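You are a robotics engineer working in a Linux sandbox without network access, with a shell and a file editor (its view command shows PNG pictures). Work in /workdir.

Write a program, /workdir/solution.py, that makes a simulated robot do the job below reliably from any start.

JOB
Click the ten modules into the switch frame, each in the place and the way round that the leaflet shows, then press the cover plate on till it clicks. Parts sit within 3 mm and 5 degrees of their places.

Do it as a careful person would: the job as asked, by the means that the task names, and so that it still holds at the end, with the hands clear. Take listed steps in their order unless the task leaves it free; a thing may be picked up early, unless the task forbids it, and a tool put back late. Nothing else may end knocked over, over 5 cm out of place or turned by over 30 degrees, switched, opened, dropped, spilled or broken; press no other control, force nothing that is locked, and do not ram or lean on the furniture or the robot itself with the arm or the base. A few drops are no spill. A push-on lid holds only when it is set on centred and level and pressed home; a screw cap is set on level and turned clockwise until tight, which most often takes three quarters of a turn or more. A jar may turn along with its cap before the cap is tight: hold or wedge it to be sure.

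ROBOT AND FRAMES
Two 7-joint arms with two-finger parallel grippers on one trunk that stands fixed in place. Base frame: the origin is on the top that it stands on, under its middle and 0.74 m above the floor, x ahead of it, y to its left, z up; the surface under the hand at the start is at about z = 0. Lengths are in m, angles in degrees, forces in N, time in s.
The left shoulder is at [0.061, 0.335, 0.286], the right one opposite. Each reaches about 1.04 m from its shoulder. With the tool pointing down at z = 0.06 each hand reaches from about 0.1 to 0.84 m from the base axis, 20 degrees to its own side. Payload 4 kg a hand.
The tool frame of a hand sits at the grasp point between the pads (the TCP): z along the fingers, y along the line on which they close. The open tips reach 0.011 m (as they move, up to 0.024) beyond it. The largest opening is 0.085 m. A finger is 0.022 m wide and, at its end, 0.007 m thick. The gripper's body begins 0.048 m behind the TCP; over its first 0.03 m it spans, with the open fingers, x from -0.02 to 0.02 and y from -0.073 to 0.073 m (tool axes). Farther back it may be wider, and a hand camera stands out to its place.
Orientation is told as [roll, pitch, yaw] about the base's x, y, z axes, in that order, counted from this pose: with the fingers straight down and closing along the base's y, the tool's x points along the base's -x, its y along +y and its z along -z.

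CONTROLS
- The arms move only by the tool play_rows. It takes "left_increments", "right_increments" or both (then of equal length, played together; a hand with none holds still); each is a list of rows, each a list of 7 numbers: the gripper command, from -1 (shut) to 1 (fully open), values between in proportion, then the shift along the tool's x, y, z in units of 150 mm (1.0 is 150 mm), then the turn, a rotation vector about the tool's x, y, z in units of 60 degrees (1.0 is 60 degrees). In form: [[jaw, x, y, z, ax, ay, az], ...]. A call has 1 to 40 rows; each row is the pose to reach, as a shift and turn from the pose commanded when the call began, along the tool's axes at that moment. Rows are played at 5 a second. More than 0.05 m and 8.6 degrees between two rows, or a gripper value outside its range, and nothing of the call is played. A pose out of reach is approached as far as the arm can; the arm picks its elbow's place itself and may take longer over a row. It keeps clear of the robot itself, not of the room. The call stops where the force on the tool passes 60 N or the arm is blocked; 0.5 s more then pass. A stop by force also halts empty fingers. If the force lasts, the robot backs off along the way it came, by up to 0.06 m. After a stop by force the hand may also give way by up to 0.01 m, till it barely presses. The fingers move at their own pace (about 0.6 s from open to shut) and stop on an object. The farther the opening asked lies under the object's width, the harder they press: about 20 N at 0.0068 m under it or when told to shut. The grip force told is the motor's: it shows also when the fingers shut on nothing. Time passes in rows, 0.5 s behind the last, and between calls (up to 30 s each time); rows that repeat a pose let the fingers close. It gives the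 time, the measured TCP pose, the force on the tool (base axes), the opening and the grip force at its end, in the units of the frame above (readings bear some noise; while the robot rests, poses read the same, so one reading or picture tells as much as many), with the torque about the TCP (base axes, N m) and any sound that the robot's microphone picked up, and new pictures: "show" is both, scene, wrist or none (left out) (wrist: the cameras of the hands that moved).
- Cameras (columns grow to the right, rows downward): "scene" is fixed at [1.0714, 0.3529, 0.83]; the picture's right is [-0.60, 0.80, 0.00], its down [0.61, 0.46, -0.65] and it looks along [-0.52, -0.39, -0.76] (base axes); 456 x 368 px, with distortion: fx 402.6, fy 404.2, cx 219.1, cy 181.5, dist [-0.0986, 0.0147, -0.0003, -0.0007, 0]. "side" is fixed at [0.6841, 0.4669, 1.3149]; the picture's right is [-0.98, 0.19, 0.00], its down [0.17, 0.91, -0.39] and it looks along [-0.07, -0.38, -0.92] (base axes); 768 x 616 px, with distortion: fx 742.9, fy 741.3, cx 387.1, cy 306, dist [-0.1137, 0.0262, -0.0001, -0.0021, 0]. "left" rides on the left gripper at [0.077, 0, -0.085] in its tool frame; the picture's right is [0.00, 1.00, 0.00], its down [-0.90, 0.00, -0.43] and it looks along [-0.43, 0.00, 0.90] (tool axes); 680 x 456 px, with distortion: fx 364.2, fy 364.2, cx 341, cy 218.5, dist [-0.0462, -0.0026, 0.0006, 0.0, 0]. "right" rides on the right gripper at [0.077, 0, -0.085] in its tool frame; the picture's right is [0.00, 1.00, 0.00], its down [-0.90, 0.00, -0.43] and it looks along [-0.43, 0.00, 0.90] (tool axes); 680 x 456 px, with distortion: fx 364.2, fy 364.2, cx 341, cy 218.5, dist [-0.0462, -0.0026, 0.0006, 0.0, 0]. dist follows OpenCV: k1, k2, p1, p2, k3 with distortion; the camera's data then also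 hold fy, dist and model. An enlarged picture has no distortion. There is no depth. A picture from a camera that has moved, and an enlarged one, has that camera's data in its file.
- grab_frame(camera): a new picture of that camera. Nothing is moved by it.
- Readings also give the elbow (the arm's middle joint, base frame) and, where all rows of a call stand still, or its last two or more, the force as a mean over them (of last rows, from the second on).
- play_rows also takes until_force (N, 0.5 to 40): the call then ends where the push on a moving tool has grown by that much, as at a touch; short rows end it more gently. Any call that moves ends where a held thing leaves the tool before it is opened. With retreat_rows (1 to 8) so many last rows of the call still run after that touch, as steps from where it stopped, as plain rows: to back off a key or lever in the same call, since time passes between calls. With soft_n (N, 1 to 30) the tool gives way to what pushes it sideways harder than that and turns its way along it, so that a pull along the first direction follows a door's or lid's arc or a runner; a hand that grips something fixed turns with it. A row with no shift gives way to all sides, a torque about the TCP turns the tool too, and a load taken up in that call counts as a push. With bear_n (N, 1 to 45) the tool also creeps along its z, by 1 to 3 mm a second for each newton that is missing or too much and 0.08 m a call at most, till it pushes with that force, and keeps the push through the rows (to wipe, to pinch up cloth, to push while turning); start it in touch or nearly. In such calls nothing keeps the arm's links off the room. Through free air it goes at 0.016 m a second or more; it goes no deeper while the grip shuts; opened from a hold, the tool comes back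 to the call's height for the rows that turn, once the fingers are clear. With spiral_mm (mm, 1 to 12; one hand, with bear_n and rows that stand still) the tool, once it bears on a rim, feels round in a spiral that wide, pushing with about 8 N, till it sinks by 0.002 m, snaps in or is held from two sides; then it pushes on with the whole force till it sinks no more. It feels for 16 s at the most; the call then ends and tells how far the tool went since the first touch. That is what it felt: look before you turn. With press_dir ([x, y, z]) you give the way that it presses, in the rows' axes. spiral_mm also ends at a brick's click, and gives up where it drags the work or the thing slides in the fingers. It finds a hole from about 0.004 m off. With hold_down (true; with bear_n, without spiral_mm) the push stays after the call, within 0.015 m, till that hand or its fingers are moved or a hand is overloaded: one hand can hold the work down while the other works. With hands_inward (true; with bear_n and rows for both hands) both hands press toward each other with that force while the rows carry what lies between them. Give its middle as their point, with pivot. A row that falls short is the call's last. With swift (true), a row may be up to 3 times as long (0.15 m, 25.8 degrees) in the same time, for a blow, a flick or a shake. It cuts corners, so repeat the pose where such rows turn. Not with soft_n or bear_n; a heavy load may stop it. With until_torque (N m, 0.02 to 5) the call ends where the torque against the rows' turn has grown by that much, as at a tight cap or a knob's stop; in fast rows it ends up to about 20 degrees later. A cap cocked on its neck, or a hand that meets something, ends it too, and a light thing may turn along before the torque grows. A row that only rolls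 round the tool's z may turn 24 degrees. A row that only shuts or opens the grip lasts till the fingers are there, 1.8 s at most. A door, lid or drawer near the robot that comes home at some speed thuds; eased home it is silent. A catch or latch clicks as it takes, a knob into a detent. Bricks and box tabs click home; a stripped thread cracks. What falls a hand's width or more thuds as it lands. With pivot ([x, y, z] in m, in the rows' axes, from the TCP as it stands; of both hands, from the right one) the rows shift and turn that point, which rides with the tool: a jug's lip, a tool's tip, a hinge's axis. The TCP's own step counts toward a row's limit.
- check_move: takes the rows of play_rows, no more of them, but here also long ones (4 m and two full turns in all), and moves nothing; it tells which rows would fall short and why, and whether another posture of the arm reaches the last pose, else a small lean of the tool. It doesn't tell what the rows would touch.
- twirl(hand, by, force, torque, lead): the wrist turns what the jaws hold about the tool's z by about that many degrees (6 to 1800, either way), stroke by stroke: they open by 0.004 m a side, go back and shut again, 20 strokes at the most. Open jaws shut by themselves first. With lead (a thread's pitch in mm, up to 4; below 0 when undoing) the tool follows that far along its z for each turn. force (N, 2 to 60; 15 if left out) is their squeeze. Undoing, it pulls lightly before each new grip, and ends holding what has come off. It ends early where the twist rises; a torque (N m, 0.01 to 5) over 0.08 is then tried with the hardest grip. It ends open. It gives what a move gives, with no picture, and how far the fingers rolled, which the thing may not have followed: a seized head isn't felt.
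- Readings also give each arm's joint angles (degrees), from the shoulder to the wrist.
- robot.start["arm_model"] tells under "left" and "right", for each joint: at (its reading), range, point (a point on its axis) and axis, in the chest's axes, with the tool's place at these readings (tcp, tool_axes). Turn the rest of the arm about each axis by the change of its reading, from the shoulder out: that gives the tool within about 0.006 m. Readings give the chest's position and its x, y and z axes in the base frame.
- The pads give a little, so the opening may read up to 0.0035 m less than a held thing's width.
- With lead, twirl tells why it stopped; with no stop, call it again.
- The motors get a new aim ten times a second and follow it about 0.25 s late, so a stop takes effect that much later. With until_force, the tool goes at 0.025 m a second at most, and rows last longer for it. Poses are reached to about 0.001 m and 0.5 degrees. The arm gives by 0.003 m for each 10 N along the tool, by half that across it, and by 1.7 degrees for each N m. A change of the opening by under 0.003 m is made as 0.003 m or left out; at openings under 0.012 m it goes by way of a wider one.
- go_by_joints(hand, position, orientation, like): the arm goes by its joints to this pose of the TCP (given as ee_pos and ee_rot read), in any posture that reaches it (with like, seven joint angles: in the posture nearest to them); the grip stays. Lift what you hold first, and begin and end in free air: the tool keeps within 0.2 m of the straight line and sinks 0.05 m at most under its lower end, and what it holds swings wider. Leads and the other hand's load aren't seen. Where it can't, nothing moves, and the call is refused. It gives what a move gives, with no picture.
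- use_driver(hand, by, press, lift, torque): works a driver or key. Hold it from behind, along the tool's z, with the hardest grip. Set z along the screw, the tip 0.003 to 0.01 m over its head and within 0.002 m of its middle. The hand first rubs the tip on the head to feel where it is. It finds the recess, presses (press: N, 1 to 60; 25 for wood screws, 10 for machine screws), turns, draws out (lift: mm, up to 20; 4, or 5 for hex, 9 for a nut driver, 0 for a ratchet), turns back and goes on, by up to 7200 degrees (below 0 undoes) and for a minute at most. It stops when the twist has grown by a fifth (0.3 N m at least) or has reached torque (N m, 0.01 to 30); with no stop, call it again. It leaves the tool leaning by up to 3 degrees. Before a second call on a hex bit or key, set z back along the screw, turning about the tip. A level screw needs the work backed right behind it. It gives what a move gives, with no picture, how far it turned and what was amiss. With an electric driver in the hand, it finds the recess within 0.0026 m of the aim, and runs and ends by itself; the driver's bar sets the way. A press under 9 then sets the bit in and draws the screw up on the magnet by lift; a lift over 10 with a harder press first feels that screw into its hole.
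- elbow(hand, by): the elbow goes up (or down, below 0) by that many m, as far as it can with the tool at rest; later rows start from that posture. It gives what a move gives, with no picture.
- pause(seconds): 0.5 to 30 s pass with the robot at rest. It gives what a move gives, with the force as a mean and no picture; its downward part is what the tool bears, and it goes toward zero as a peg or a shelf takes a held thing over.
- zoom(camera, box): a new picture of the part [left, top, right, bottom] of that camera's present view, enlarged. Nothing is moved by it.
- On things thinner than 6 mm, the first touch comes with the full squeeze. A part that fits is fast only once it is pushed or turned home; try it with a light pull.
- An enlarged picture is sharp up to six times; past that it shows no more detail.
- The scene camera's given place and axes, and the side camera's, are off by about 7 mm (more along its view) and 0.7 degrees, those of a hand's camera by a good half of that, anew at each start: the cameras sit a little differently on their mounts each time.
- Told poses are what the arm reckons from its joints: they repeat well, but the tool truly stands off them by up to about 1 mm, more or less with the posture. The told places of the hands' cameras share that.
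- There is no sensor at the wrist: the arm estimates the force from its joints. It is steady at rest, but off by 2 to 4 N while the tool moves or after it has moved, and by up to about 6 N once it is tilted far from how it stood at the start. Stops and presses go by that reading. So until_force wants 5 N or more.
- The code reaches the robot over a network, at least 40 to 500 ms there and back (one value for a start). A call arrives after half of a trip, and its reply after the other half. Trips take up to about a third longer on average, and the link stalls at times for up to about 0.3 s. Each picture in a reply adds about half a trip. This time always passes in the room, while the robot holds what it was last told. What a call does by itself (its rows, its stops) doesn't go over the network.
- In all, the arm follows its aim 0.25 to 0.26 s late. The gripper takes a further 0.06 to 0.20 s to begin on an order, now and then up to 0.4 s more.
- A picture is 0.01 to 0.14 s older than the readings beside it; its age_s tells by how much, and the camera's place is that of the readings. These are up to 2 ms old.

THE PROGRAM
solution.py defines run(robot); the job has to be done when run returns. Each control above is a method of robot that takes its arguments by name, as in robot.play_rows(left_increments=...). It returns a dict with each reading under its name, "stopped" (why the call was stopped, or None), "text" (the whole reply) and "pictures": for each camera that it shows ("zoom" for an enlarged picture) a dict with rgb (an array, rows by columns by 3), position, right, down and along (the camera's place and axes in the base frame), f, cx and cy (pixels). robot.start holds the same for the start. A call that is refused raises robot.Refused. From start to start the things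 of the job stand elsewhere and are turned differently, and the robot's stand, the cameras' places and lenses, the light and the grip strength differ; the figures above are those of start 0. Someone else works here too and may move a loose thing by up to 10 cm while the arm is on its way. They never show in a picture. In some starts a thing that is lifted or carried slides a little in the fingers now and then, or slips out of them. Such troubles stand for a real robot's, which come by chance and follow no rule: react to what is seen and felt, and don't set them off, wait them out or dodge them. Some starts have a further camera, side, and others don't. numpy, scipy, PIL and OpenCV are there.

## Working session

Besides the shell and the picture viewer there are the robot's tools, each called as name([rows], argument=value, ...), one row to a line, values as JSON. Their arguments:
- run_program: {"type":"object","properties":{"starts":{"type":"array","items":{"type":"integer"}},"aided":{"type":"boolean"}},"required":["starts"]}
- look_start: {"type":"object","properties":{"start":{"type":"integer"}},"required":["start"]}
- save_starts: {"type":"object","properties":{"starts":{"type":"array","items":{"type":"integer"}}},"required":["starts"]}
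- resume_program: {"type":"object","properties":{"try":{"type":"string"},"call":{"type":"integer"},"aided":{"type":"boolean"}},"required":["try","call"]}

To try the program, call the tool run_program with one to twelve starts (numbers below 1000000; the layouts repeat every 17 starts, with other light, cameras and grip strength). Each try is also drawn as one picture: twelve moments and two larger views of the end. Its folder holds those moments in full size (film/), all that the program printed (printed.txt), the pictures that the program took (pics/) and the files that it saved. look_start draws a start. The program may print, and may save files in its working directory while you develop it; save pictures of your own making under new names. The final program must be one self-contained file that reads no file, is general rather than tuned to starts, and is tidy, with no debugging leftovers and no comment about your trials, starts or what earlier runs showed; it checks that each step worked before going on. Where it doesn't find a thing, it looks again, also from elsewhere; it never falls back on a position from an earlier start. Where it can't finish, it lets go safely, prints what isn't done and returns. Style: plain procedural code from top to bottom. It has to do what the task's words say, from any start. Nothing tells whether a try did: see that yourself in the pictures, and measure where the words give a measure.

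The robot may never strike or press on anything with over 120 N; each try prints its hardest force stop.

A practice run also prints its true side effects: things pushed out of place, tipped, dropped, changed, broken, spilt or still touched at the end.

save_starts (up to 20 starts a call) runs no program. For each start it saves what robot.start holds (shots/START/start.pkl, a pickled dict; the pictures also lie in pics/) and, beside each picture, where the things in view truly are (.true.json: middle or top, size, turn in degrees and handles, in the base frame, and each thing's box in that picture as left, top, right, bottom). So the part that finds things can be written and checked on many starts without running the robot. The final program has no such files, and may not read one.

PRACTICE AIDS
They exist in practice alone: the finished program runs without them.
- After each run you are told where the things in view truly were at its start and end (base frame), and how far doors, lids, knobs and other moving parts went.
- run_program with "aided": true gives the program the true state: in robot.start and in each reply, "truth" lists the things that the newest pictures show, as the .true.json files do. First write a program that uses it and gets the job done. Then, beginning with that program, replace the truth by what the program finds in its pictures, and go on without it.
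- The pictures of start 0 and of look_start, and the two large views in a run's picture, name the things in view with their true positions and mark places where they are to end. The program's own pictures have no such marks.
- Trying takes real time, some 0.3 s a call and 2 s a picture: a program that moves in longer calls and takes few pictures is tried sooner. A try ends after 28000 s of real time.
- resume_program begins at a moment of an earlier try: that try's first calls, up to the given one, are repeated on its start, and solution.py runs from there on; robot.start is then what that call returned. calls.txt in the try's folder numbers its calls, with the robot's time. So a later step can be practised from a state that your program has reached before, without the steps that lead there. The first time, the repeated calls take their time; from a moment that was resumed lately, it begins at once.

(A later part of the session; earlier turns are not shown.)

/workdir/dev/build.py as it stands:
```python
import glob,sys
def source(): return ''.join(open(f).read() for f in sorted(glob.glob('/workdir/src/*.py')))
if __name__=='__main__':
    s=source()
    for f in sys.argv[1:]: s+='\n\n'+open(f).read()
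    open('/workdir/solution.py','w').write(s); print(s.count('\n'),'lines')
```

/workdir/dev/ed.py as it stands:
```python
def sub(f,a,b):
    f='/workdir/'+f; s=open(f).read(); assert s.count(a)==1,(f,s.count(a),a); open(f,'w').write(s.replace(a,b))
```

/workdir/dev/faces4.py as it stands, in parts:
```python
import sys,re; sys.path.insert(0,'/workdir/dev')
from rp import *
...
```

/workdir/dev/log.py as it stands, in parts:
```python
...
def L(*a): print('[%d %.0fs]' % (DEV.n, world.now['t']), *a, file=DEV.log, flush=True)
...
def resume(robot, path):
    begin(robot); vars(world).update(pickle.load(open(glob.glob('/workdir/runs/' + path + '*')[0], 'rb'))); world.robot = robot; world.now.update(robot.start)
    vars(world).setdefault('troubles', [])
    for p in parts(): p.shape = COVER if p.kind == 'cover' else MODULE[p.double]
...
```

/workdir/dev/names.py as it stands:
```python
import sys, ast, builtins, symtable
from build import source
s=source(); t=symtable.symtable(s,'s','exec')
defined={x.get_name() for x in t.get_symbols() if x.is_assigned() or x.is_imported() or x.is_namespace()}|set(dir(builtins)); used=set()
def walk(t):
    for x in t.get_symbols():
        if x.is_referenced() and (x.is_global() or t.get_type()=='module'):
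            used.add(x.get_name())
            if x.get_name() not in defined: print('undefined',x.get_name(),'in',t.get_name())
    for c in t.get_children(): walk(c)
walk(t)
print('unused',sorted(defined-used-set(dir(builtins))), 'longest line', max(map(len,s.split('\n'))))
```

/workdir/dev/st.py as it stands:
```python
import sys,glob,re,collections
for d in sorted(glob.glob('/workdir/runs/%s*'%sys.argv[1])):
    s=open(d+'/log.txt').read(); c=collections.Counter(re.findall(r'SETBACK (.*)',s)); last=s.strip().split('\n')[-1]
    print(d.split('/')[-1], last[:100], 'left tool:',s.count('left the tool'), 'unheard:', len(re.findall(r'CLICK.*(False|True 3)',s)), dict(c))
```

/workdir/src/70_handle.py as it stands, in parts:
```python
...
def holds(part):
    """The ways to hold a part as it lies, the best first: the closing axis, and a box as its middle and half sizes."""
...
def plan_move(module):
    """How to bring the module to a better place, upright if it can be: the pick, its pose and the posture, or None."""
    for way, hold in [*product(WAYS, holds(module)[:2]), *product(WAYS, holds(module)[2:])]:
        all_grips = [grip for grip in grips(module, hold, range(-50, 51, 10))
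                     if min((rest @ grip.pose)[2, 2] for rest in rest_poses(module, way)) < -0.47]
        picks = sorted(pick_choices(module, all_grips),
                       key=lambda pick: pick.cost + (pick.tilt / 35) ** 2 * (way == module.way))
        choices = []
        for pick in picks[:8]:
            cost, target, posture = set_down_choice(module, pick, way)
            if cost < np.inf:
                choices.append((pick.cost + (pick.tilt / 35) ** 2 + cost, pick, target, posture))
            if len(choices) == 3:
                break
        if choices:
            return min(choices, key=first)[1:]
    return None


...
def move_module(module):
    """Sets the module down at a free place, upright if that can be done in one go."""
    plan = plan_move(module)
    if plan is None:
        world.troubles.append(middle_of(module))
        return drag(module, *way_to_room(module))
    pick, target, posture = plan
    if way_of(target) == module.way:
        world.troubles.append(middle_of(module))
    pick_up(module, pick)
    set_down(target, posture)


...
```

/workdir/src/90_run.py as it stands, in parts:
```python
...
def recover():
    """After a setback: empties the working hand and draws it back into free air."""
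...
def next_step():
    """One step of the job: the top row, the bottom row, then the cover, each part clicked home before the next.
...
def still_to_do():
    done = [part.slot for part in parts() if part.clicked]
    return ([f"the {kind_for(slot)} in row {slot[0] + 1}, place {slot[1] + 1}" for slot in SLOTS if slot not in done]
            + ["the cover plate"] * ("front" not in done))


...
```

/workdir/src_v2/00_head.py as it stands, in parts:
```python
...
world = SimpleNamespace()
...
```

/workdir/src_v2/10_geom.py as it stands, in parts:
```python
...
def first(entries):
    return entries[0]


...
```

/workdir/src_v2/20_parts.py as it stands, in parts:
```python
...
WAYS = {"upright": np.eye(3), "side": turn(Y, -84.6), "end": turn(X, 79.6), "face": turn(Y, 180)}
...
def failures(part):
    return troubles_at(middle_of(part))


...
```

View /workdir/view/a1029.png

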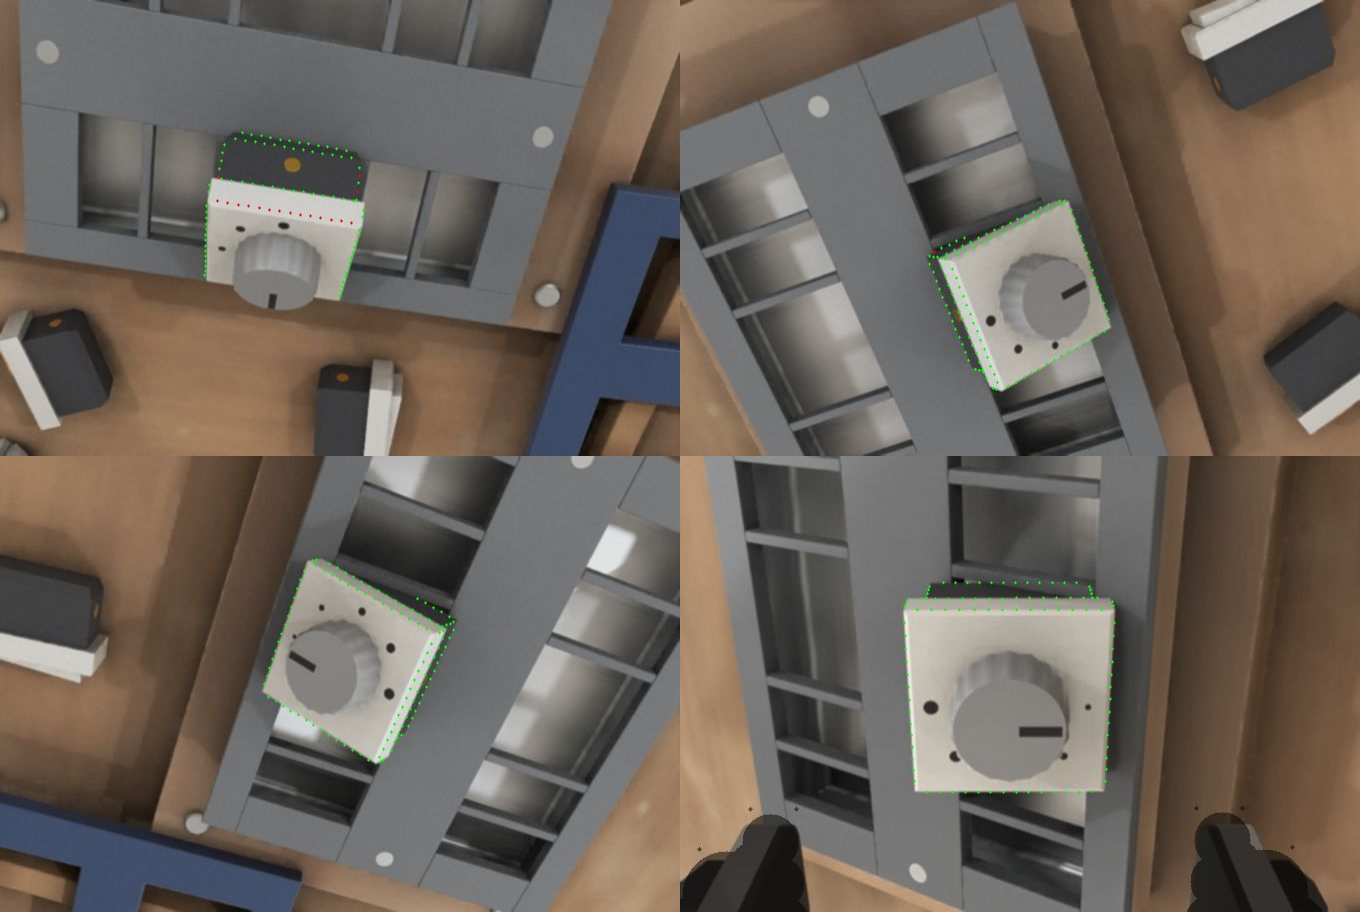

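```bash
cd /workdir; cat > /tmp/e.py <<'EOF'
import sys; sys.path.insert(0,'/workdir/dev')
from ed import sub
f='src/70_handle.py'
sub(f,'''    """How to bring the module to a better place, upright if it can be: the pick, its pose and the posture, or None."""
    for way, hold in [*product(WAYS, holds(module)[:2]), *product(WAYS, holds(module)[2:])]:
''','''    """How to bring the module to a better place, upright if it can be: the pick, its pose and the posture, or None.

    After each failure another hold is tried first.
    """
    options = holds(module)
    skipped = failures(module) % len(options)
    options = options[skipped:] + options[:skipped]
    for way, hold in [*product(WAYS, options[:2]), *product(WAYS, options[2:])]:
''')
sub(f,'''    """Sets the module down at a free place, upright if that can be done in one go."""
    plan = plan_move(module)
''','''    """Sets the module down at a free place, upright if that can be done in one go. If no hold serves, drags it."""
    plan = plan_move(module) if failures(module) % 7 < 6 else None
''')
EOF
python3 /tmp/e.py; python3 dev/names.py; grep -nE "blank" runs/027_start102/log.txt | cut -c1-160; grep -nE "plan_move" runs/027_start102/log.txt | cut -c1-160; ls runs/027_start102 | grep -E "again|held" | tr '\n' ' '; ls runs/027_start102/pics | head -5; ls runs/027_start102/pics | wc -l
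```

```text
unused ['run'] longest line 120
268:[251 498s] again blank/upright (364.2 24.3 0.6 | -27.0 0.0) judged [(1.0, 0.8), (1.0, 0.8)]
566:[526 970s] plan_fit blank/upright (364.2 24.3 0.6 | -27.0 0.0) (1, 3) ('left tilt 0 w 44.6 gap 59.6 cost 1.1', array([ 18.,  48., -20.,  68.,  16.,  66., 14
569:[529 975s] again blank/upright (364.0 23.8 1.1 | -26.9 0.0) judged [(0.99, 0.8), (0.99, 0.8)]
588:[548 1007s] seat blank True [0.1 0.5 2.6] 0.4 sup 1.00 of 46 blank
592:[551 1009s] seat blank True [-0.   0.6  2.7] 0.4 sup 1.00 of 46 blank
599:[556 1018s] CLICK blank (1, 3) True 1
625:[581 1060s] seat cover True [ 0.5 -0.6  0.2] 0.7 sup 0.91 of 233 blank
629:[584 1064s] seat cover True [-0.1 -0.4 -0. ] 0.4 sup 0.94 of 237 blank
92:[85 198s] plan_move None/side (482.3 1.3 9.0 | -56.2 84.6) ('right tilt -30 w 44.6 gap 52.6 cost 3.7', '->', 'upright', '(356.0 28.0 0.0 | -30.0 0.0)')
143:[133 278s] plan_move None/side (655.3 -205.7 9.0 | -153.0 84.6) ('right tilt 0 w 44.6 gap 59.6 cost 0.7', '->', 'side', '(350.5 31.8 8.9 | -210.0 84.6)')
158:[148 308s] plan_move None/side (349.9 31.9 8.9 | -210.0 84.6) ('right tilt -40 w 44.6 gap 59.6 cost 0.8', '->', 'upright', '(528.0 -120.0 0.0 | 90.0 0.0)')
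207:[192 379s] plan_move None/side (564.5 -169.9 9.0 | -244.7 84.6) ('right tilt 0 w 44.6 gap 59.6 cost 1.0', '->', 'side', '(350.5 31.8 8.9 | -210.0 84.6)')
221:[205 405s] plan_move None/side (351.9 31.7 8.9 | -210.0 84.6) ('right tilt -40 w 44.6 gap 59.6 cost 1.0', '->', 'upright', '(532.0 -124.0 0.0 | 120.0 0.0)')
238:[221 434s] plan_move None/side (464.3 -143.6 9.0 | 66.3 84.6) ('right tilt 10 w 44.6 gap 59.6 cost 0.8', '->', 'side', '(356.2 37.5 8.9 | -240.0 84.6)')
253:[235 461s] plan_move None/side (355.9 38.2 8.9 | -240.0 84.6) ('right tilt -40 w 44.6 gap 59.6 cost 1.6', '->', 'upright', '(364.0 24.0 0.0 | -30.0 0.0)')
269:[251 498s] plan_move None/side (371.6 -91.9 8.9 | -154.5 84.6) ('left tilt -30 w 44.6 gap 59.6 cost 2.3', '->', 'upright', '(552.0 252.0 0.0 | -90.0 0.0)')
286:[267 532s] plan_move None/side (431.8 188.2 9.0 | 51.1 84.6) ('left tilt 40 w 44.6 gap 59.6 cost 1.3', '->', 'upright', '(616.0 180.0 0.0 | 90.0 0.0)')
338:[317 621s] plan_move None/side (247.4 -20.9 9.0 | -203.8 84.6) ('left tilt 40 w 44.6 gap 59.6 cost 1.9', '->', 'upright', '(556.0 176.0 0.0 | -120.0 0.0)')
357:[338 662s] plan_move None/side (292.3 114.2 8.9 | -32.1 84.6) ('left tilt 20 w 44.6 gap 59.6 cost 1.2', '->', 'side', '(452.0 295.5 8.9 | 90.0 84.6)')
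371:[351 690s] plan_move None/side (451.2 296.0 8.9 | 90.0 84.6) ('left tilt -40 w 44.6 gap 59.6 cost 1.8', '->', 'upright', '(652.0 216.0 0.0 | 90.0 0.0)')
424:[400 771s] plan_move socket/upright2 (799.8 146.5 1.5 | 33.7 0.0) ('left tilt 20 w 44.6 gap 59.6 cost 1.1', '->', 'upright', '(656.0 216.0 0.0 | 60.0 0.0)')
v054_26_again.jpg v056_27_again.jpg v060_28_again.jpg v068_29_held.jpg v089_35_again.jpg v098_36_held.jpg v103_37_again.jpg v107_38_again.jpg v117_39_held.jpg v136_45_again.jpg v144_46_held.jpg v152_47_again.jpg v159_48_held.jpg v164_49_again.jpg v168_50_again.jpg v178_51_held.jpg v195_57_again.jpg v201_58_held.jpg v209_59_again.jpg v216_60_held.jpg v221_61_again.jpg v225_62_again.jpg v231_63_held.jpg v240_64_again.jpg v246_65_held.jpg v251_66_again.jpg v255_67_again.jpg v262_68_held.jpg v267_69_again.jpg v270_70_again.jpg v279_71_held.jpg v287_72_again.jpg v290_73_again.jpg v300_74_held.jpg v321_80_again.jpg v330_81_held.jpg v338_82_again.jpg v341_83_again.jpg v347_84_held.jpg v355_85_again.jpg v364_86_held.jpg v369_87_again.jpg v373_88_again.jpg v383_89_held.jpg v403_95_again.jpg v409_96_held.jpg v416_97_again.jpg v426_98_held.jpg v444_104_again.jpg v453_105_held.jpg v473_111_again.jpg v482_112_held.jpg v500_118_again.jpg v509_119_held.jpg v529_125_again.jpg v539_126_held.jpg v560_132_again.jpg v566_133_held.jpg v570_134_held.jpg v573_135_held.jpg 000_left.json
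000_left.png
000_right.json
000_right.png
000_scene.json
288
```

```bash
cd /workdir; python3 - <<'EOF'
import cv2, numpy as np
ims=[cv2.imread('runs/027_start102/'+f) for f in ('v225_62_again.jpg','v231_63_held.jpg','v240_64_again.jpg','v246_65_held.jpg','v251_66_again.jpg','v529_125_again.jpg')]
ims=[cv2.resize(i,(510,342)) for i in ims]
cv2.imwrite('view/blank.png',np.vstack([np.hstack(ims[:3]),np.hstack(ims[3:])]))
EOF
cat > dev/res.py <<'EOF'
def run(robot):
    resume(robot, '027_start1029/w148_step'); world.patience = 90
    try:
        while not any(m.clicked for m in world.modules if m.kind == 'fan regulator'):
            try: next_step()
            except Setback: recover()
    except Exception as e: L('CRASH', traceback.format_exc()); print('CRASH', repr(e)[:100])
    L('END', len(still_to_do()))
EOF
ls runs/027_start1029 | grep w148; python3 dev/build.py dev/log.py dev/res.py
```

```text
w148_step.pk
w148_tile.pk
2258 lines
```

View /workdir/view/blank.png

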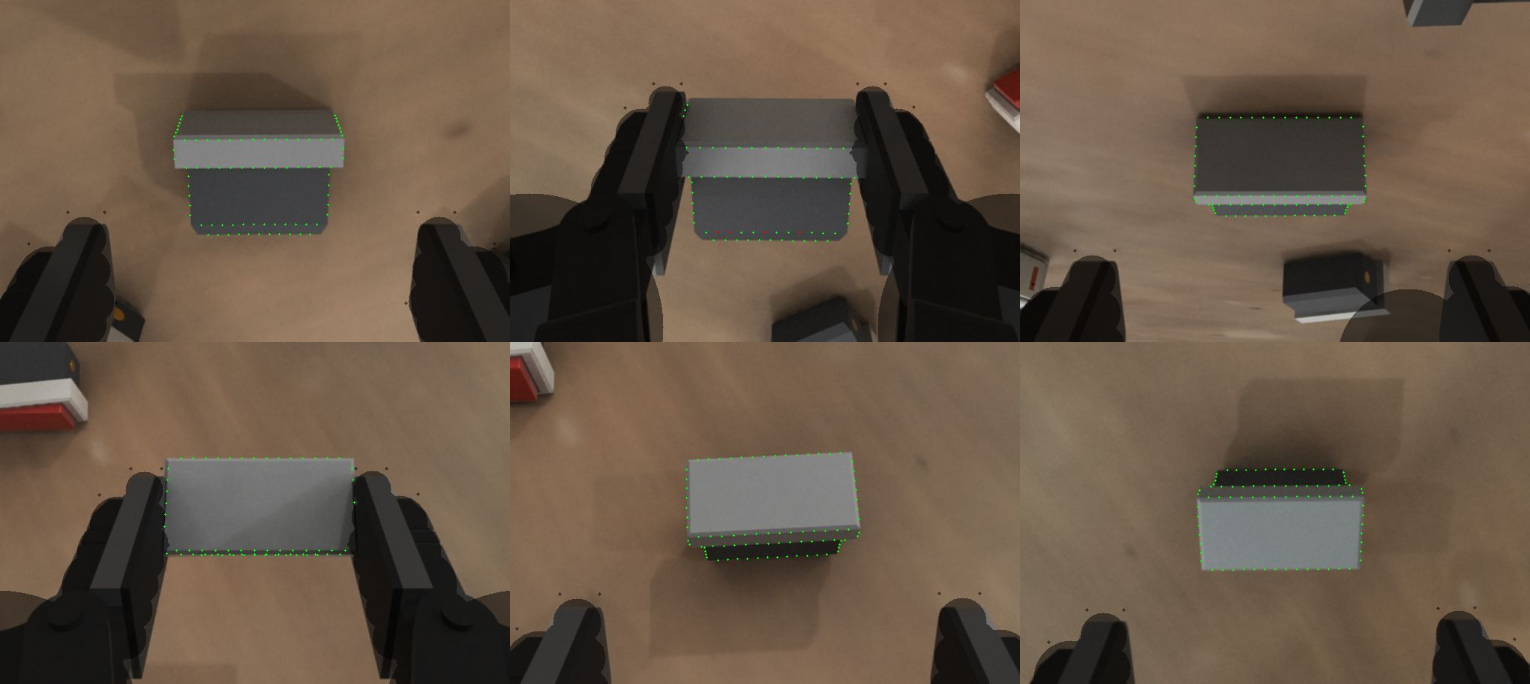

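resume_program(try="027_start1029", call=148)

```text
start 1029: the program ran to its end; ended at 563 s after 126 calls; force stops 0; side effects: none; picture: runs/028_start1029/film.png
truly, at the start (base frame, m): light switch middle [0.664, -0.121, 0.011], turned -173.0 degrees; light switch middle [0.151, -0.068, 0.011], turned 130.0 degrees; fan regulator middle [0.405, 0.127, 0.022], turned -171.0 degrees; light switch middle [0.516, -0.193, 0.011], turned -135.0 degrees; light switch middle [0.426, -0.04, 0.011], turned -143.0 degrees; power switch middle [0.396, 0.033, 0.011], turned -75.0 degrees; indicator module middle [0.537, -0.117, 0.011], turned 22.0 degrees; socket module middle [0.795, 0.121, 0.016], turned 76.0 degrees; blank module middle [0.296, -0.23, 0.01], turned 31.0 degrees; charger module middle [0.291, -0.088, 0.01], turned -85.0 degrees; cover plate middle [0.824, -0.069, 0.022], turned -178.0 degrees; leaflet middle [0.627, -0.342, 0.133], turned -179.0 degrees; insulating tape roll middle [0.16, -0.378, 0.009], turned -180.0 degrees
truly, at the end (base frame, m): light switch middle [0.664, -0.121, 0.011], turned -173.0 degrees; light switch middle [0.151, -0.068, 0.011], turned 130.0 degrees; fan regulator middle [0.62, -0.014, 0.048], turned -180.0 degrees; light switch middle [0.516, -0.193, 0.011], turned -135.0 degrees; light switch middle [0.426, -0.04, 0.011], turned -143.0 degrees; power switch middle [0.396, 0.033, 0.011], turned -75.0 degrees; indicator module middle [0.537, -0.117, 0.011], turned 22.0 degrees; socket module middle [0.795, 0.121, 0.016], turned 76.0 degrees; blank module middle [0.296, -0.23, 0.01], turned 31.0 degrees; charger module middle [0.291, -0.088, 0.01], turned -85.0 degrees; cover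 plate middle [0.824, -0.069, 0.022], turned -178.0 degrees; batten rest middle [0.824, -0.069, 0.009], turned 179.0 degrees; leaflet middle [0.627, -0.342, 0.133], turned -179.0 degrees; insulating tape roll middle [0.16, -0.378, 0.009], turned -180.0 degrees
```

```bash
cd /workdir; grep -E "plan_move|SETBACK|CLICK" runs/028_start1029/log.txt | cut -c1-190; python3 dev/build.py dev/log.py; python3 -c "
print([(s,s%17) for s in [1338,1441,1544,1647,1750,20011,31337,40404,55555,60606,70707,80808]])"
```

```text
[0 321s] plan_move fan regulator/upright2 (620.0 -6.7 42.1 | 179.8 30.6) ('right tilt 0 w 44.6 gap 59.6 cost 6.1', '->', 'upright', '(368.0 136.0 0.0 | -120.0 0.0)')
[9 343s] next_step SETBACK the part is not between the fingers
[81 479s] plan_move fan regulator/upright2 (620.1 -6.8 41.9 | 179.9 30.6) ('left tilt 10 w 44.5 gap 59.5 cost 3.2', '->', 'upright', '(600.0 196.0 0.0 | -150.0 0.0)')
[126 563s] CLICK fan regulator (0, 2) True 1
2248 lines
[(1338, 12), (1441, 13), (1544, 14), (1647, 15), (1750, 16), (20011, 2), (31337, 6), (40404, 12), (55555, 16), (60606, 1), (70707, 4), (80808, 7)]
```

run_program(starts=[1338,1441,1544,1647,1750,20011,31337,40404,55555,60606,70707,80808])

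```text
start 1338: the program ran to its end; ended at 1003 s after 534 calls; force stops 0; side effects: none; picture: runs/029_start1338/film.png
truly, at the start (base frame, m): light switch middle [0.251, -0.103, 0.011], turned 22.0 degrees; light switch middle [0.408, -0.119, 0.011], turned 179.0 degrees; fan regulator middle [0.173, -0.025, 0.022], turned -61.0 degrees; light switch middle [0.454, 0.197, 0.011], turned -77.0 degrees; light switch middle [0.399, -0.016, 0.011], turned 102.0 degrees; power switch middle [0.645, -0.143, 0.011], turned -63.0 degrees; indicator module middle [0.315, -0.24, 0.011], turned -33.0 degrees; socket module middle [0.746, -0.126, 0.016], turned 14.0 degrees; blank module middle [0.333, 0.121, 0.01], turned 3.0 degrees; charger module middle [0.325, -0.079, 0.01], turned 162.0 degrees; cover plate middle [0.945, -0.022, 0.022], turned 166.0 degrees; leaflet middle [0.652, -0.332, 0.133], turned -180.0 degrees; insulating tape roll middle [0.16, -0.378, 0.009], turned -180.0 degrees
truly, at the end (base frame, m): light switch middle [0.564, -0.014, 0.044], turned -180.0 degrees; light switch middle [0.676, -0.014, 0.044], turned 180.0 degrees; fan regulator middle [0.62, -0.014, 0.048], turned -180.0 degrees; light switch middle [0.586, -0.014, 0.044], turned -180.0 degrees; light switch middle [0.654, -0.014, 0.044], turned -180.0 degrees; power switch middle [0.676, 0.058, 0.044], turned -180.0 degrees; indicator module middle [0.654, 0.058, 0.043], turned -180.0 degrees; socket module middle [0.62, 0.058, 0.042], turned -180.0 degrees; blank module middle [0.586, 0.058, 0.042], turned -180.0 degrees; charger module middle [0.564, 0.058, 0.042], turned -180.0 degrees; cover plate middle [0.62, 0.022, 0.052], turned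 -180.0 degrees; insulating tape roll middle [0.16, -0.378, 0.009], turned -180.0 degrees

start 1441: the program ran to its end; ended at 952 s after 574 calls; force stops 0; side effects: none; picture: runs/029_start1441/film.png
truly, at the start (base frame, m): light switch middle [0.538, -0.191, 0.011], turned 35.0 degrees; light switch middle [0.132, -0.08, 0.011], turned 173.0 degrees; fan regulator middle [0.261, 0.065, 0.022], turned -164.0 degrees; light switch middle [0.103, -0.154, 0.011], turned -171.0 degrees; light switch middle [0.384, -0.184, 0.011], turned 42.0 degrees; power switch middle [0.408, -0.106, 0.011], turned -105.0 degrees; indicator module middle [0.276, -0.047, 0.011], turned 85.0 degrees; socket module middle [0.568, 0.182, 0.016], turned -51.0 degrees; blank module middle [0.203, -0.161, 0.01], turned -129.0 degrees; charger module middle [0.269, 0.181, 0.01], turned 167.0 degrees; cover plate middle [0.642, -0.063, 0.022], turned -179.0 degrees; leaflet middle [0.419, -0.353, 0.133], turned 179.0 degrees; batten rest middle [0.642, -0.063, 0.009], turned 178.0 degrees
truly, at the end (base frame, m): light switch middle [0.476, -0.014, 0.044], turned 180.0 degrees; light switch middle [0.386, -0.014, 0.044], turned 180.0 degrees; fan regulator middle [0.42, -0.014, 0.048], turned -180.0 degrees; light switch middle [0.364, -0.014, 0.044], turned -180.0 degrees; light switch middle [0.454, -0.014, 0.044], turned 180.0 degrees; power switch middle [0.476, 0.058, 0.044], turned 180.0 degrees; indicator module middle [0.454, 0.058, 0.043], turned -180.0 degrees; socket module middle [0.42, 0.058, 0.042], turned 180.0 degrees; blank module middle [0.386, 0.058, 0.042], turned 180.0 degrees; charger module middle [0.364, 0.058, 0.042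], turned -180.0 degrees; cover plate middle [0.42, 0.022, 0.052], turned -180.0 degrees; leaflet middle [0.419, -0.353, 0.133], turned 179.0 degrees

start 1544: the program ran to its end; ended at 1181 s after 597 calls; force stops 0; side effects: none; picture: runs/029_start1544/film.png
truly, at the start (base frame, m): light switch middle [0.357, -0.14, 0.011], turned -8.0 degrees; light switch middle [0.245, -0.045, 0.011], turned -92.0 degrees; fan regulator middle [0.338, -0.226, 0.022], turned 72.0 degrees; light switch middle [0.631, -0.191, 0.011], turned 118.0 degrees; light switch middle [0.376, 0.019, 0.011], turned -136.0 degrees; power switch middle [0.665, -0.086, 0.011], turned 176.0 degrees; indicator module middle [0.477, -0.031, 0.011], turned -14.0 degrees; socket module middle [0.932, 0.081, 0.016], turned 155.0 degrees; blank module middle [0.532, -0.121, 0.01], turned 45.0 degrees; charger module middle [0.442, 0.248, 0.01], turned -26.0 degrees; cover plate middle [0.908, -0.128, 0.022], turned 176.0 degrees; leaflet middle [0.62, -0.347, 0.133], turned -180.0 degrees; insulating tape roll middle [0.16, -0.378, 0.009], turned -180.0 degrees
truly, at the end (base frame, m): light switch middle [0.654, -0.014, 0.044], turned -180.0 degrees; light switch middle [0.564, -0.014, 0.044], turned 180.0 degrees; fan regulator middle [0.62, -0.014, 0.048], turned -180.0 degrees; light switch middle [0.586, -0.014, 0.044], turned 180.0 degrees; light switch middle [0.676, -0.014, 0.044], turned 180.0 degrees; power switch middle [0.676, 0.058, 0.044], turned -180.0 degrees; indicator module middle [0.654, 0.058, 0.043], turned 180.0 degrees; socket module middle [0.62, 0.058, 0.042], turned 180.0 degrees; blank module middle [0.586, 0.058, 0.042],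 turned 180.0 degrees; charger module middle [0.564, 0.058, 0.042], turned -180.0 degrees; cover plate middle [0.62, 0.022, 0.052], turned 180.0 degrees; insulating tape roll middle [0.16, -0.378, 0.009], turned -180.0 degrees

start 1647: the program ran to its end; ended at 1088 s after 596 calls; force stops 0; side effects: none; picture: runs/029_start1647/film.png
truly, at the start (base frame, m): light switch middle [0.476, 0.136, 0.011], turned -152.0 degrees; light switch middle [0.336, -0.012, 0.011], turned -11.0 degrees; fan regulator middle [0.706, -0.102, 0.022], turned -137.0 degrees; light switch middle [0.266, -0.075, 0.011], turned 90.0 degrees; light switch middle [0.314, 0.165, 0.011], turned 145.0 degrees; power switch middle [0.606, -0.089, 0.011], turned -67.0 degrees; indicator module middle [0.274, -0.257, 0.011], turned 77.0 degrees; socket module middle [0.837, 0.087, 0.016], turned -30.0 degrees; blank module middle [0.422, 0.005, 0.01], turned 32.0 degrees; charger module middle [0.447, -0.159, 0.01], turned -38.0 degrees; cover plate middle [0.914, -0.119, 0.022], turned -173.0 degrees; leaflet middle [0.62, -0.347, 0.133], turned -180.0 degrees; insulating tape roll middle [0.16, -0.378, 0.009], turned -180.0 degrees
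truly, at the end (base frame, m): light switch middle [0.676, -0.014, 0.044], turned 180.0 degrees; light switch middle [0.654, -0.014, 0.044], turned 180.0 degrees; fan regulator middle [0.62, -0.014, 0.048], turned -180.0 degrees; light switch middle [0.586, -0.014, 0.044], turned 180.0 degrees; light switch middle [0.564, -0.014, 0.044], turned 180.0 degrees; power switch middle [0.676, 0.058, 0.044], turned 180.0 degrees; indicator module middle [0.654, 0.058, 0.043], turned 180.0 degrees; socket module middle [0.62, 0.058, 0.042], turned -180.0 degrees; blank module middle [0.586, 0.058, 0.042], turned 180.0 degrees; charger module middle [0.564, 0.058, 0.042], turned -180.0 degrees; cover plate middle [0.62, 0.022, 0.052], turned 180.0 degrees; insulating tape roll middle [0.16, -0.378, 0.009], turned -180.0 degrees

start 1750: the program ran to its end; ended at 1227 s after 662 calls; force stops 0; side effects: none; picture: runs/029_start1750/film.png
truly, at the start (base frame, m): light switch middle [0.332, 0.073, 0.011], turned -31.0 degrees; light switch middle [0.125, 0.116, 0.011], turned 18.0 degrees; fan regulator middle [0.07, -0.097, 0.022], turned 145.0 degrees; light switch middle [0.504, 0.139, 0.011], turned 136.0 degrees; light switch middle [0.162, 0.01, 0.011], turned 88.0 degrees; power switch middle [0.396, 0.103, 0.011], turned -167.0 degrees; indicator module middle [0.379, -0.013, 0.011], turned 58.0 degrees; socket module middle [0.562, 0.2, 0.016], turned -169.0 degrees; blank module middle [0.405, -0.201, 0.01], turned -50.0 degrees; charger module middle [0.209, 0.136, 0.01], turned 139.0 degrees; cover plate middle [0.547, 0.419, 0.022], turned -150.0 degrees; leaflet middle [0.613, -0.019, 0.133], turned -135.0 degrees; batten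 rest middle [0.547, 0.419, 0.009], turned -153.0 degrees; insulating tape roll middle [0.31, -0.366, 0.009], turned -135.0 degrees
truly, at the end (base frame, m): light switch middle [0.401, 0.24, 0.044], turned -135.0 degrees; light switch middle [0.354, 0.193, 0.044], turned -135.0 degrees; fan regulator middle [0.378, 0.216, 0.048], turned -136.0 degrees; light switch middle [0.417, 0.256, 0.044], turned -135.0 degrees; light switch middle [0.338, 0.177, 0.044], turned -135.0 degrees; power switch middle [0.366, 0.307, 0.044], turned -135.0 degrees; indicator module middle [0.351, 0.291, 0.043], turned -135.0 degrees; socket module middle [0.327, 0.267, 0.042], turned -135.0 degrees; blank module middle [0.303, 0.243, 0.042], turned -135.0 degrees; charger module middle [0.287, 0.228, 0.042], turned -135.0 degrees; cover plate middle [0.352, 0.242, 0.052], turned -135.0 degrees; insulating tape roll middle [0.31, -0.366, 0.009], turned -135.0 degrees

start 20011: the program ran to its end; ended at 1198 s after 697 calls; force stops 0; side effects: none; picture: runs/029_start20011/film.png
truly, at the start (base frame, m): light switch middle [0.384, 0.143, 0.011], turned 63.0 degrees; light switch middle [0.399, -0.101, 0.011], turned 10.0 degrees; fan regulator middle [0.455, 0.173, 0.022], turned 106.0 degrees; light switch middle [0.146, -0.131, 0.011], turned -139.0 degrees; light switch middle [0.682, -0.11, 0.011], turned -79.0 degrees; power switch middle [0.245, 0.003, 0.011], turned -173.0 degrees; indicator module middle [0.264, 0.101, 0.011], turned 0.0 degrees; socket module middle [0.868, 0.074, 0.016], turned -7.0 degrees; blank module middle [0.535, -0.135, 0.01], turned 25.0 degrees; charger module middle [0.462, -0.025, 0.01], turned -79.0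 degrees; cover plate middle [0.865, -0.095, 0.022], turned -175.0 degrees; leaflet middle [0.572, -0.309, 0.133], turned -179.0 degrees
truly, at the end (base frame, m): light switch middle [0.586, -0.014, 0.044], turned 180.0 degrees; light switch middle [0.654, -0.014, 0.044], turned -180.0 degrees; fan regulator middle [0.62, -0.014, 0.048], turned -180.0 degrees; light switch middle [0.564, -0.014, 0.044], turned -180.0 degrees; light switch middle [0.676, -0.014, 0.044], turned 180.0 degrees; power switch middle [0.676, 0.058, 0.044], turned -180.0 degrees; indicator module middle [0.654, 0.058, 0.043], turned -180.0 degrees; socket module middle [0.62, 0.058, 0.042], turned 180.0 degrees; blank module middle [0.586, 0.058, 0.042], turned 180.0 degrees; charger module middle [0.564, 0.058, 0.042], turned 180.0 degrees; cover plate middle [0.62, 0.022, 0.052], turned -180.0 degrees; insulating tape roll middle [0.16, -0.378, 0.009], turned -180.0 degrees; leaflet middle [0.572, -0.309, 0.133], turned -179.0 degrees

start 31337: the program ran to its end; ended at 7191 s after 3399 calls; force stops 0; side effects: sp blank9 on the floor; picture: runs/029_start31337/film.png
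truly, at the start (base frame, m): light switch middle [0.334, -0.274, 0.011], turned -79.0 degrees; light switch middle [0.308, -0.166, 0.011], turned -104.0 degrees; fan regulator middle [0.491, -0.095, 0.022], turned 4.0 degrees; light switch middle [0.399, -0.124, 0.011], turned -18.0 degrees; light switch middle [0.5, 0.194, 0.011], turned 143.0 degrees; power switch middle [0.225, 0.127, 0.011], turned 11.0 degrees; indicator module middle [0.486, -0.166, 0.011], turned 52.0 degrees; socket module middle [0.708, -0.117, 0.016], turned 64.0 degrees; blank module middle [0.572, 0.136, 0.01], turned -118.0 degrees; charger module middle [0.29, 0.083, 0.01], turned -37.0 degrees; cover plate middle [0.863, -0.092, 0.022], turned -171.0 degrees; leaflet middle [0.62, -0.346, 0.133], turned -180.0 degrees; insulating tape roll middle [0.16, -0.378, 0.009], turned -180.0 degrees
truly, at the end (base frame, m): light switch middle [0.564, -0.014, 0.044], turned 180.0 degrees; light switch middle [0.586, -0.014, 0.044], turned -180.0 degrees; fan regulator middle [0.62, -0.014, 0.048], turned -180.0 degrees; light switch middle [0.654, -0.014, 0.044], turned -180.0 degrees; light switch middle [0.676, -0.014, 0.044], turned -180.0 degrees; power switch middle [0.676, 0.058, 0.044], turned -180.0 degrees; indicator module middle [0.654, 0.058, 0.043], turned -180.0 degrees; socket module middle [0.62, 0.058, 0.042], turned -180.0 degrees; blank module middle [0.509, 1.331, -0.73], turned -179.0 degrees; charger module middle [0.564, 0.058, 0.042], turned -180.0 degrees; cover plate middle [0.861, -0.101, 0.022], turned -174.0 degrees; insulating tape roll middle [0.16, -0.378, 0.009], turned -180.0 degrees; leaflet middle [0.62, -0.346, 0.133], turned -180.0 degrees
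CRASH RuntimeError('dev guard')

start 40404: the program ran to its end; ended at 905 s after 540 calls; force stops 0; side effects: none; picture: runs/029_start40404/film.png
truly, at the start (base frame, m): light switch middle [0.251, -0.103, 0.011], turned 22.0 degrees; light switch middle [0.408, -0.12, 0.011], turned 179.0 degrees; fan regulator middle [0.173, -0.025, 0.022], turned -62.0 degrees; light switch middle [0.454, 0.197, 0.011], turned -77.0 degrees; light switch middle [0.399, -0.016, 0.011], turned 101.0 degrees; power switch middle [0.645, -0.143, 0.011], turned -63.0 degrees; indicator module middle [0.315, -0.24, 0.011], turned -33.0 degrees; socket module middle [0.746, -0.126, 0.016], turned 14.0 degrees; blank module middle [0.333, 0.121, 0.01], turned 3.0 degrees; charger module middle [0.325, -0.079, 0.01], turned 162.0 degrees; cover plate middle [0.945, -0.023, 0.022], turned 166.0 degrees; leaflet middle [0.652, -0.332, 0.133], turned -180.0 degrees; insulating tape roll middle [0.16, -0.378, 0.009], turned -180.0 degrees
truly, at the end (base frame, m): light switch middle [0.564, -0.014, 0.044], turned -180.0 degrees; light switch middle [0.586, -0.014, 0.044], turned 180.0 degrees; fan regulator middle [0.62, -0.014, 0.048], turned -180.0 degrees; light switch middle [0.676, -0.014, 0.044], turned -180.0 degrees; light switch middle [0.654, -0.014, 0.044], turned 180.0 degrees; power switch middle [0.676, 0.058, 0.044], turned -180.0 degrees; indicator module middle [0.654, 0.058, 0.043], turned 180.0 degrees; socket module middle [0.62, 0.058, 0.042], turned -180.0 degrees; blank module middle [0.586, 0.058, 0.042], turned -180.0 degrees; charger module middle [0.564, 0.058, 0.042], turned -180.0 degrees; cover plate middle [0.62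, 0.022, 0.052], turned 180.0 degrees; insulating tape roll middle [0.16, -0.378, 0.009], turned -180.0 degrees

start 55555: the program ran to its end; ended at 1064 s after 616 calls; force stops 0; side effects: none; picture: runs/029_start55555/film.png
truly, at the start (base frame, m): light switch middle [0.332, 0.073, 0.011], turned -31.0 degrees; light switch middle [0.125, 0.116, 0.011], turned 18.0 degrees; fan regulator middle [0.07, -0.097, 0.022], turned 145.0 degrees; light switch middle [0.504, 0.139, 0.011], turned 136.0 degrees; light switch middle [0.162, 0.01, 0.011], turned 88.0 degrees; power switch middle [0.396, 0.103, 0.011], turned -167.0 degrees; indicator module middle [0.379, -0.013, 0.011], turned 58.0 degrees; socket module middle [0.562, 0.2, 0.016], turned -169.0 degrees; blank module middle [0.405, -0.201, 0.01], turned -50.0 degrees; charger module middle [0.209, 0.136, 0.01], turned 139.0 degrees; cover plate middle [0.547, 0.419, 0.022], turned -150.0 degrees; leaflet middle [0.613, -0.019, 0.133], turned -135.0 degrees; batten rest middle [0.547, 0.419, 0.009], turned -153.0 degrees
truly, at the end (base frame, m): light switch middle [0.417, 0.256, 0.044], turned -135.0 degrees; light switch middle [0.354, 0.193, 0.044], turned -135.0 degrees; fan regulator middle [0.378, 0.216, 0.048], turned -135.0 degrees; light switch middle [0.338, 0.177, 0.044], turned -135.0 degrees; light switch middle [0.401, 0.24, 0.044], turned -135.0 degrees; power switch middle [0.366, 0.307, 0.044], turned -135.0 degrees; indicator module middle [0.351, 0.291, 0.043], turned -134.0 degrees; socket module middle [0.327, 0.267, 0.042], turned -135.0 degrees; blank module middle [0.303, 0.243, 0.042], turned -135.0 degrees; charger module middle [0.287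, 0.228, 0.042], turned -135.0 degrees; cover plate middle [0.352, 0.242, 0.052], turned -135.0 degrees; insulating tape roll middle [0.31, -0.366, 0.009], turned -135.0 degrees

start 60606: the program ran to its end; ended at 1501 s after 706 calls; force stops 0; side effects: none; picture: runs/029_start60606/film.png
truly, at the start (base frame, m): light switch middle [0.351, -0.309, 0.011], turned 90.0 degrees; light switch middle [0.436, -0.047, 0.011], turned 14.0 degrees; fan regulator middle [0.589, -0.113, 0.022], turned 34.0 degrees; light switch middle [0.545, 0.143, 0.011], turned -135.0 degrees; light switch middle [0.134, -0.069, 0.011], turned 142.0 degrees; power switch middle [0.41, -0.149, 0.011], turned -154.0 degrees; indicator module middle [0.269, 0.141, 0.011], turned -168.0 degrees; socket module middle [0.815, 0.023, 0.016], turned 92.0 degrees; blank module middle [0.346, -0.152, 0.01], turned -170.0 degrees; charger module middle [0.495, -0.107, 0.01], turned 0.0 degrees; cover plate middle [0.907, -0.131, 0.022], turned -164.0 degrees; leaflet middle [0.679, -0.345, 0.133], turned -178.0 degrees; insulating tape roll middle [0.16, -0.378, 0.009], turned -180.0 degrees
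truly, at the end (base frame, m): light switch middle [0.564, -0.014, 0.044], turned -180.0 degrees; light switch middle [0.654, -0.014, 0.044], turned -180.0 degrees; fan regulator middle [0.62, -0.014, 0.048], turned -180.0 degrees; light switch middle [0.676, -0.014, 0.044], turned -180.0 degrees; light switch middle [0.586, -0.014, 0.044], turned -180.0 degrees; power switch middle [0.676, 0.058, 0.044], turned -180.0 degrees; indicator module middle [0.654, 0.058, 0.043], turned -180.0 degrees; socket module middle [0.62, 0.058, 0.042], turned 180.0 degrees; blank module middle [0.586, 0.058, 0.042], turned -180.0 degrees; charger module middle [0.564, 0.058, 0.042], turned -180.0 degrees; cover plate middle [0.62, 0.022, 0.052], turned -180.0 degrees; insulating tape roll middle [0.16, -0.378, 0.009], turned -180.0 degrees

start 70707: the program ran to its end; ended at 1086 s after 563 calls; force stops 0; side effects: none; picture: runs/029_start70707/film.png
truly, at the start (base frame, m): light switch middle [0.779, -0.132, 0.011], turned 28.0 degrees; light switch middle [0.4, -0.333, 0.011], turned 44.0 degrees; fan regulator middle [0.188, -0.092, 0.022], turned 127.0 degrees; light switch middle [0.219, 0.003, 0.011], turned -88.0 degrees; light switch middle [0.429, -0.072, 0.011], turned 72.0 degrees; power switch middle [0.285, 0.082, 0.011], turned 5.0 degrees; indicator module middle [0.34, -0.14, 0.011], turned -48.0 degrees; socket module middle [0.758, 0.196, 0.016], turned 132.0 degrees; blank module middle [0.503, -0.183, 0.01], turned 15.0 degrees; charger module middle [0.455, 0.155, 0.01], turned 19.0 degrees; cover plate middle [0.93, 0.014, 0.022], turned 173.0 degrees; leaflet middle [0.659, -0.346, 0.133], turned -180.0 degrees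; insulating tape roll middle [0.16, -0.378, 0.009], turned -180.0 degrees
truly, at the end (base frame, m): light switch middle [0.654, -0.014, 0.044], turned -180.0 degrees; light switch middle [0.564, -0.014, 0.044], turned 180.0 degrees; fan regulator middle [0.62, -0.014, 0.048], turned -180.0 degrees; light switch middle [0.586, -0.014, 0.044], turned -180.0 degrees; light switch middle [0.676, -0.014, 0.044], turned -180.0 degrees; power switch middle [0.676, 0.058, 0.044], turned -180.0 degrees; indicator module middle [0.654, 0.058, 0.043], turned -180.0 degrees; socket module middle [0.62, 0.058, 0.042], turned -180.0 degrees; blank module middle [0.586, 0.058, 0.042], turned -180.0 degrees; charger module middle [0.564, 0.058, 0.042], turned -180.0 degrees; cover plate middle [0.62, 0.022, 0.052], turned 180.0 degrees; insulating tape roll middle [0.16, -0.378, 0.009], turned -180.0 degrees

start 80808: the program ran to its end; ended at 1182 s after 611 calls; force stops 0; side effects: none; picture: runs/029_start80808/film.png
truly, at the start (base frame, m): light switch middle [0.707, -0.158, 0.011], turned 82.0 degrees; light switch middle [0.239, 0.095, 0.011], turned -61.0 degrees; fan regulator middle [0.469, 0.036, 0.022], turned 52.0 degrees; light switch middle [0.627, -0.176, 0.011], turned 37.0 degrees; light switch middle [0.303, 0.024, 0.011], turned -97.0 degrees; power switch middle [0.386, -0.103, 0.011], turned -97.0 degrees; indicator module middle [0.46, -0.148, 0.011], turned -109.0 degrees; socket module middle [0.762, 0.109, 0.016], turned -65.0 degrees; blank module middle [0.561, -0.093, 0.01], turned -116.0 degrees; charger module middle [0.47, -0.055, 0.01], turned 54.0 degrees; cover plate middle [0.891, -0.095, 0.022],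 turned 168.0 degrees; leaflet middle [0.579, -0.341, 0.133], turned 179.0 degrees
truly, at the end (base frame, m): light switch middle [0.676, -0.014, 0.044], turned -180.0 degrees; light switch middle [0.564, -0.014, 0.044], turned -180.0 degrees; fan regulator middle [0.62, -0.014, 0.048], turned -180.0 degrees; light switch middle [0.586, -0.014, 0.044], turned -180.0 degrees; light switch middle [0.654, -0.014, 0.044], turned -180.0 degrees; power switch middle [0.676, 0.058, 0.044], turned -180.0 degrees; indicator module middle [0.654, 0.058, 0.043], turned -180.0 degrees; socket module middle [0.62, 0.058, 0.042], turned -180.0 degrees; blank module middle [0.586, 0.058, 0.042], turned 180.0 degrees; charger module middle [0.564, 0.058, 0.042], turned -180.0 degrees; cover plate middle [0.62, 0.022, 0.052], turned 180.0 degrees; insulating tape roll middle [0.16, -0.378, 0.009], turned -180.0 degrees; leaflet middle [0.579, -0.341, 0.133], turned 179.0 degrees
```

```bash
cd /workdir; python3 dev/st.py 029; grep -nE "DRAG|SETBACK|PARTS|left the tool|CLICK|thud" runs/029_start31337/log.txt | cut -c1-170 | head -40
```

```text
029_start1338 [534 1003s] END 0 wall 901 cpu 48 left tool: 0 unheard: 0 {}
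029_start1441 [573 952s] END 0 wall 870 cpu 59 left tool: 0 unheard: 0 {}
029_start1544 [597 1181s] END 0 wall 1017 cpu 66 left tool: 0 unheard: 0 {'a part is not where it was': 1}
029_start1647 [595 1088s] END 0 wall 1018 cpu 62 left tool: 0 unheard: 0 {}
029_start1750 [662 1227s] END 0 wall 1090 cpu 84 left tool: 1 unheard: 0 {'a part is not where it was': 1, 'the arm was stopped on its way': 1}
029_start20011 [681 1198s] END 0 wall 1126 cpu 80 left tool: 1 unheard: 0 {'the arm found no way': 4, 'the arm was stopped on its way': 1}
029_start31337 [3399 7189s] END 2 wall 7004 cpu 1796 left tool: 3 unheard: 0 {'the arm was stopped on its way': 2, 'the module does not enter its slot': 17, 'the fingers met something': 1, 'a part is not where it was': 2, 'the module has slid in the fingers': 1, 'no free way for the arm': 1}
029_start40404 [540 905s] END 0 wall 842 cpu 50 left tool: 0 unheard: 0 {}
029_start55555 [616 1064s] END 0 wall 961 cpu 67 left tool: 0 unheard: 0 {}
029_start60606 [706 1501s] END 0 wall 1209 cpu 81 left tool: 3 unheard: 0 {'the part is not between the fingers': 1, 'the arm was stopped on its way': 3}
029_start70707 [563 1086s] END 0 wall 963 cpu 55 left tool: 0 unheard: 0 {}
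029_start80808 [611 1182s] END 0 wall 1017 cpu 63 left tool: 1 unheard: 0 {'the arm was stopped on its way': 1}
60:[61 166s] PARTS 10 True []
95:[92 225s] CLICK fan regulator (0, 2) True 1
196:[186 405s] CLICK light switch (0, 0) True 1
224:[212 462s] go_by_joints stopped (left hand): the held thing left the tool; the commanded pose is now the measured  []
225:[212 462s] travel SETBACK the arm was stopped on its way
267:[291 602s] PARTS 10 True [(array([ 0.16, -0.37]), array([0.034, 0.032]))]
331:[349 716s] CLICK light switch (0, 1) True 1
453:[460 933s] next_step SETBACK the module does not enter its slot
505:[506 1002s] next_step SETBACK the module does not enter its slot
554:[548 1061s] next_step SETBACK the module does not enter its slot
605:[593 1124s] next_step SETBACK the module does not enter its slot
608:[596 1128s] go_by_joints stopped (right hand): the held thing left the tool; the commanded pose is now the measured ['heard: thud']
609:[596 1128s] travel SETBACK the arm was stopped on its way
614:[600 1135s] PARTS 10 True [(array([ 0.16, -0.37]), array([0.034, 0.032])), (array([0.08 , 0.096]), array([0.036, 0.084])), (array([ 0.372, -0.274]), array([0.042, 0.0
670:[649 1224s] next_step SETBACK the module does not enter its slot
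724:[697 1289s] next_step SETBACK the module does not enter its slot
771:[738 1348s] next_step SETBACK the module does not enter its slot
792:[754 1378s] next_step SETBACK the fingers met something
800:[761 1395s] PARTS 10 True [(array([0.08 , 0.096]), array([0.036, 0.084])), (array([ 0.162, -0.37 ]), array([0.028, 0.036])), (array([ 0.514, -0.104]), array([0.048, 0
842:[798 1449s] next_step SETBACK the module does not enter its slot
892:[842 1509s] next_step SETBACK the module does not enter its slot
936:[881 1563s] CLICK light switch (0, 3) True 1
992:[931 1654s] next_step SETBACK the module does not enter its slot
1043:[976 1716s] next_step SETBACK the module does not enter its slot
1091:[1018 1780s] next_step SETBACK the module does not enter its slot
1142:[1062 1845s] next_step SETBACK the module does not enter its slot
1183:[1098 1902s] CLICK light switch (0, 4) True 1
1216:[1127 1950s] CLICK socket (1, 2) True 1
1258:[1165 2007s] next_step SETBACK the module does not enter its slot
1262:[1169 2012s] go_by_joints stopped (left hand): the held thing left the tool; the commanded pose is now the measured  []
1265:[1170 2014s] go_by_joints None ['heard: thud']
1379:[1393 2562s] PARTS 10 True [(array([ 0.16 , -0.372]), array([0.032, 0.032])), (array([ 0.688, -0.23 ]), array([0.01 , 0.016]))]
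1381:[1393 2562s] DRAG blank/upright (919.2 -45.2 8.6 | 9.8 41.0) right (899.0 -55.6 63.3 | 40.0 45.0) [-0.   -0.02  0.  ]
1424:[1481 2728s] PARTS 10 True [(array([ 0.688, -0.23 ]), array([0.01 , 0.016])), (array([ 0.16 , -0.374]), array([0.03 , 0.032]))]
1430:[1487 2754s] look_again SETBACK a part is not where it was
1623:[1852 3645s] PARTS 9 True [(array([0.046, 0.07 ]), array([0.01 , 0.014])), (array([ 0.163, -0.367]), array([0.029, 0.035]))]
1638:[1866 3687s] next_step SETBACK the module has slid in the fingers
1682:[1905 3750s] CLICK power switch (1, 0) True 1
1725:[1943 3807s] next_step SETBACK the module does not enter its slot
1773:[1985 3867s] next_step SETBACK the module does not enter its slot
```

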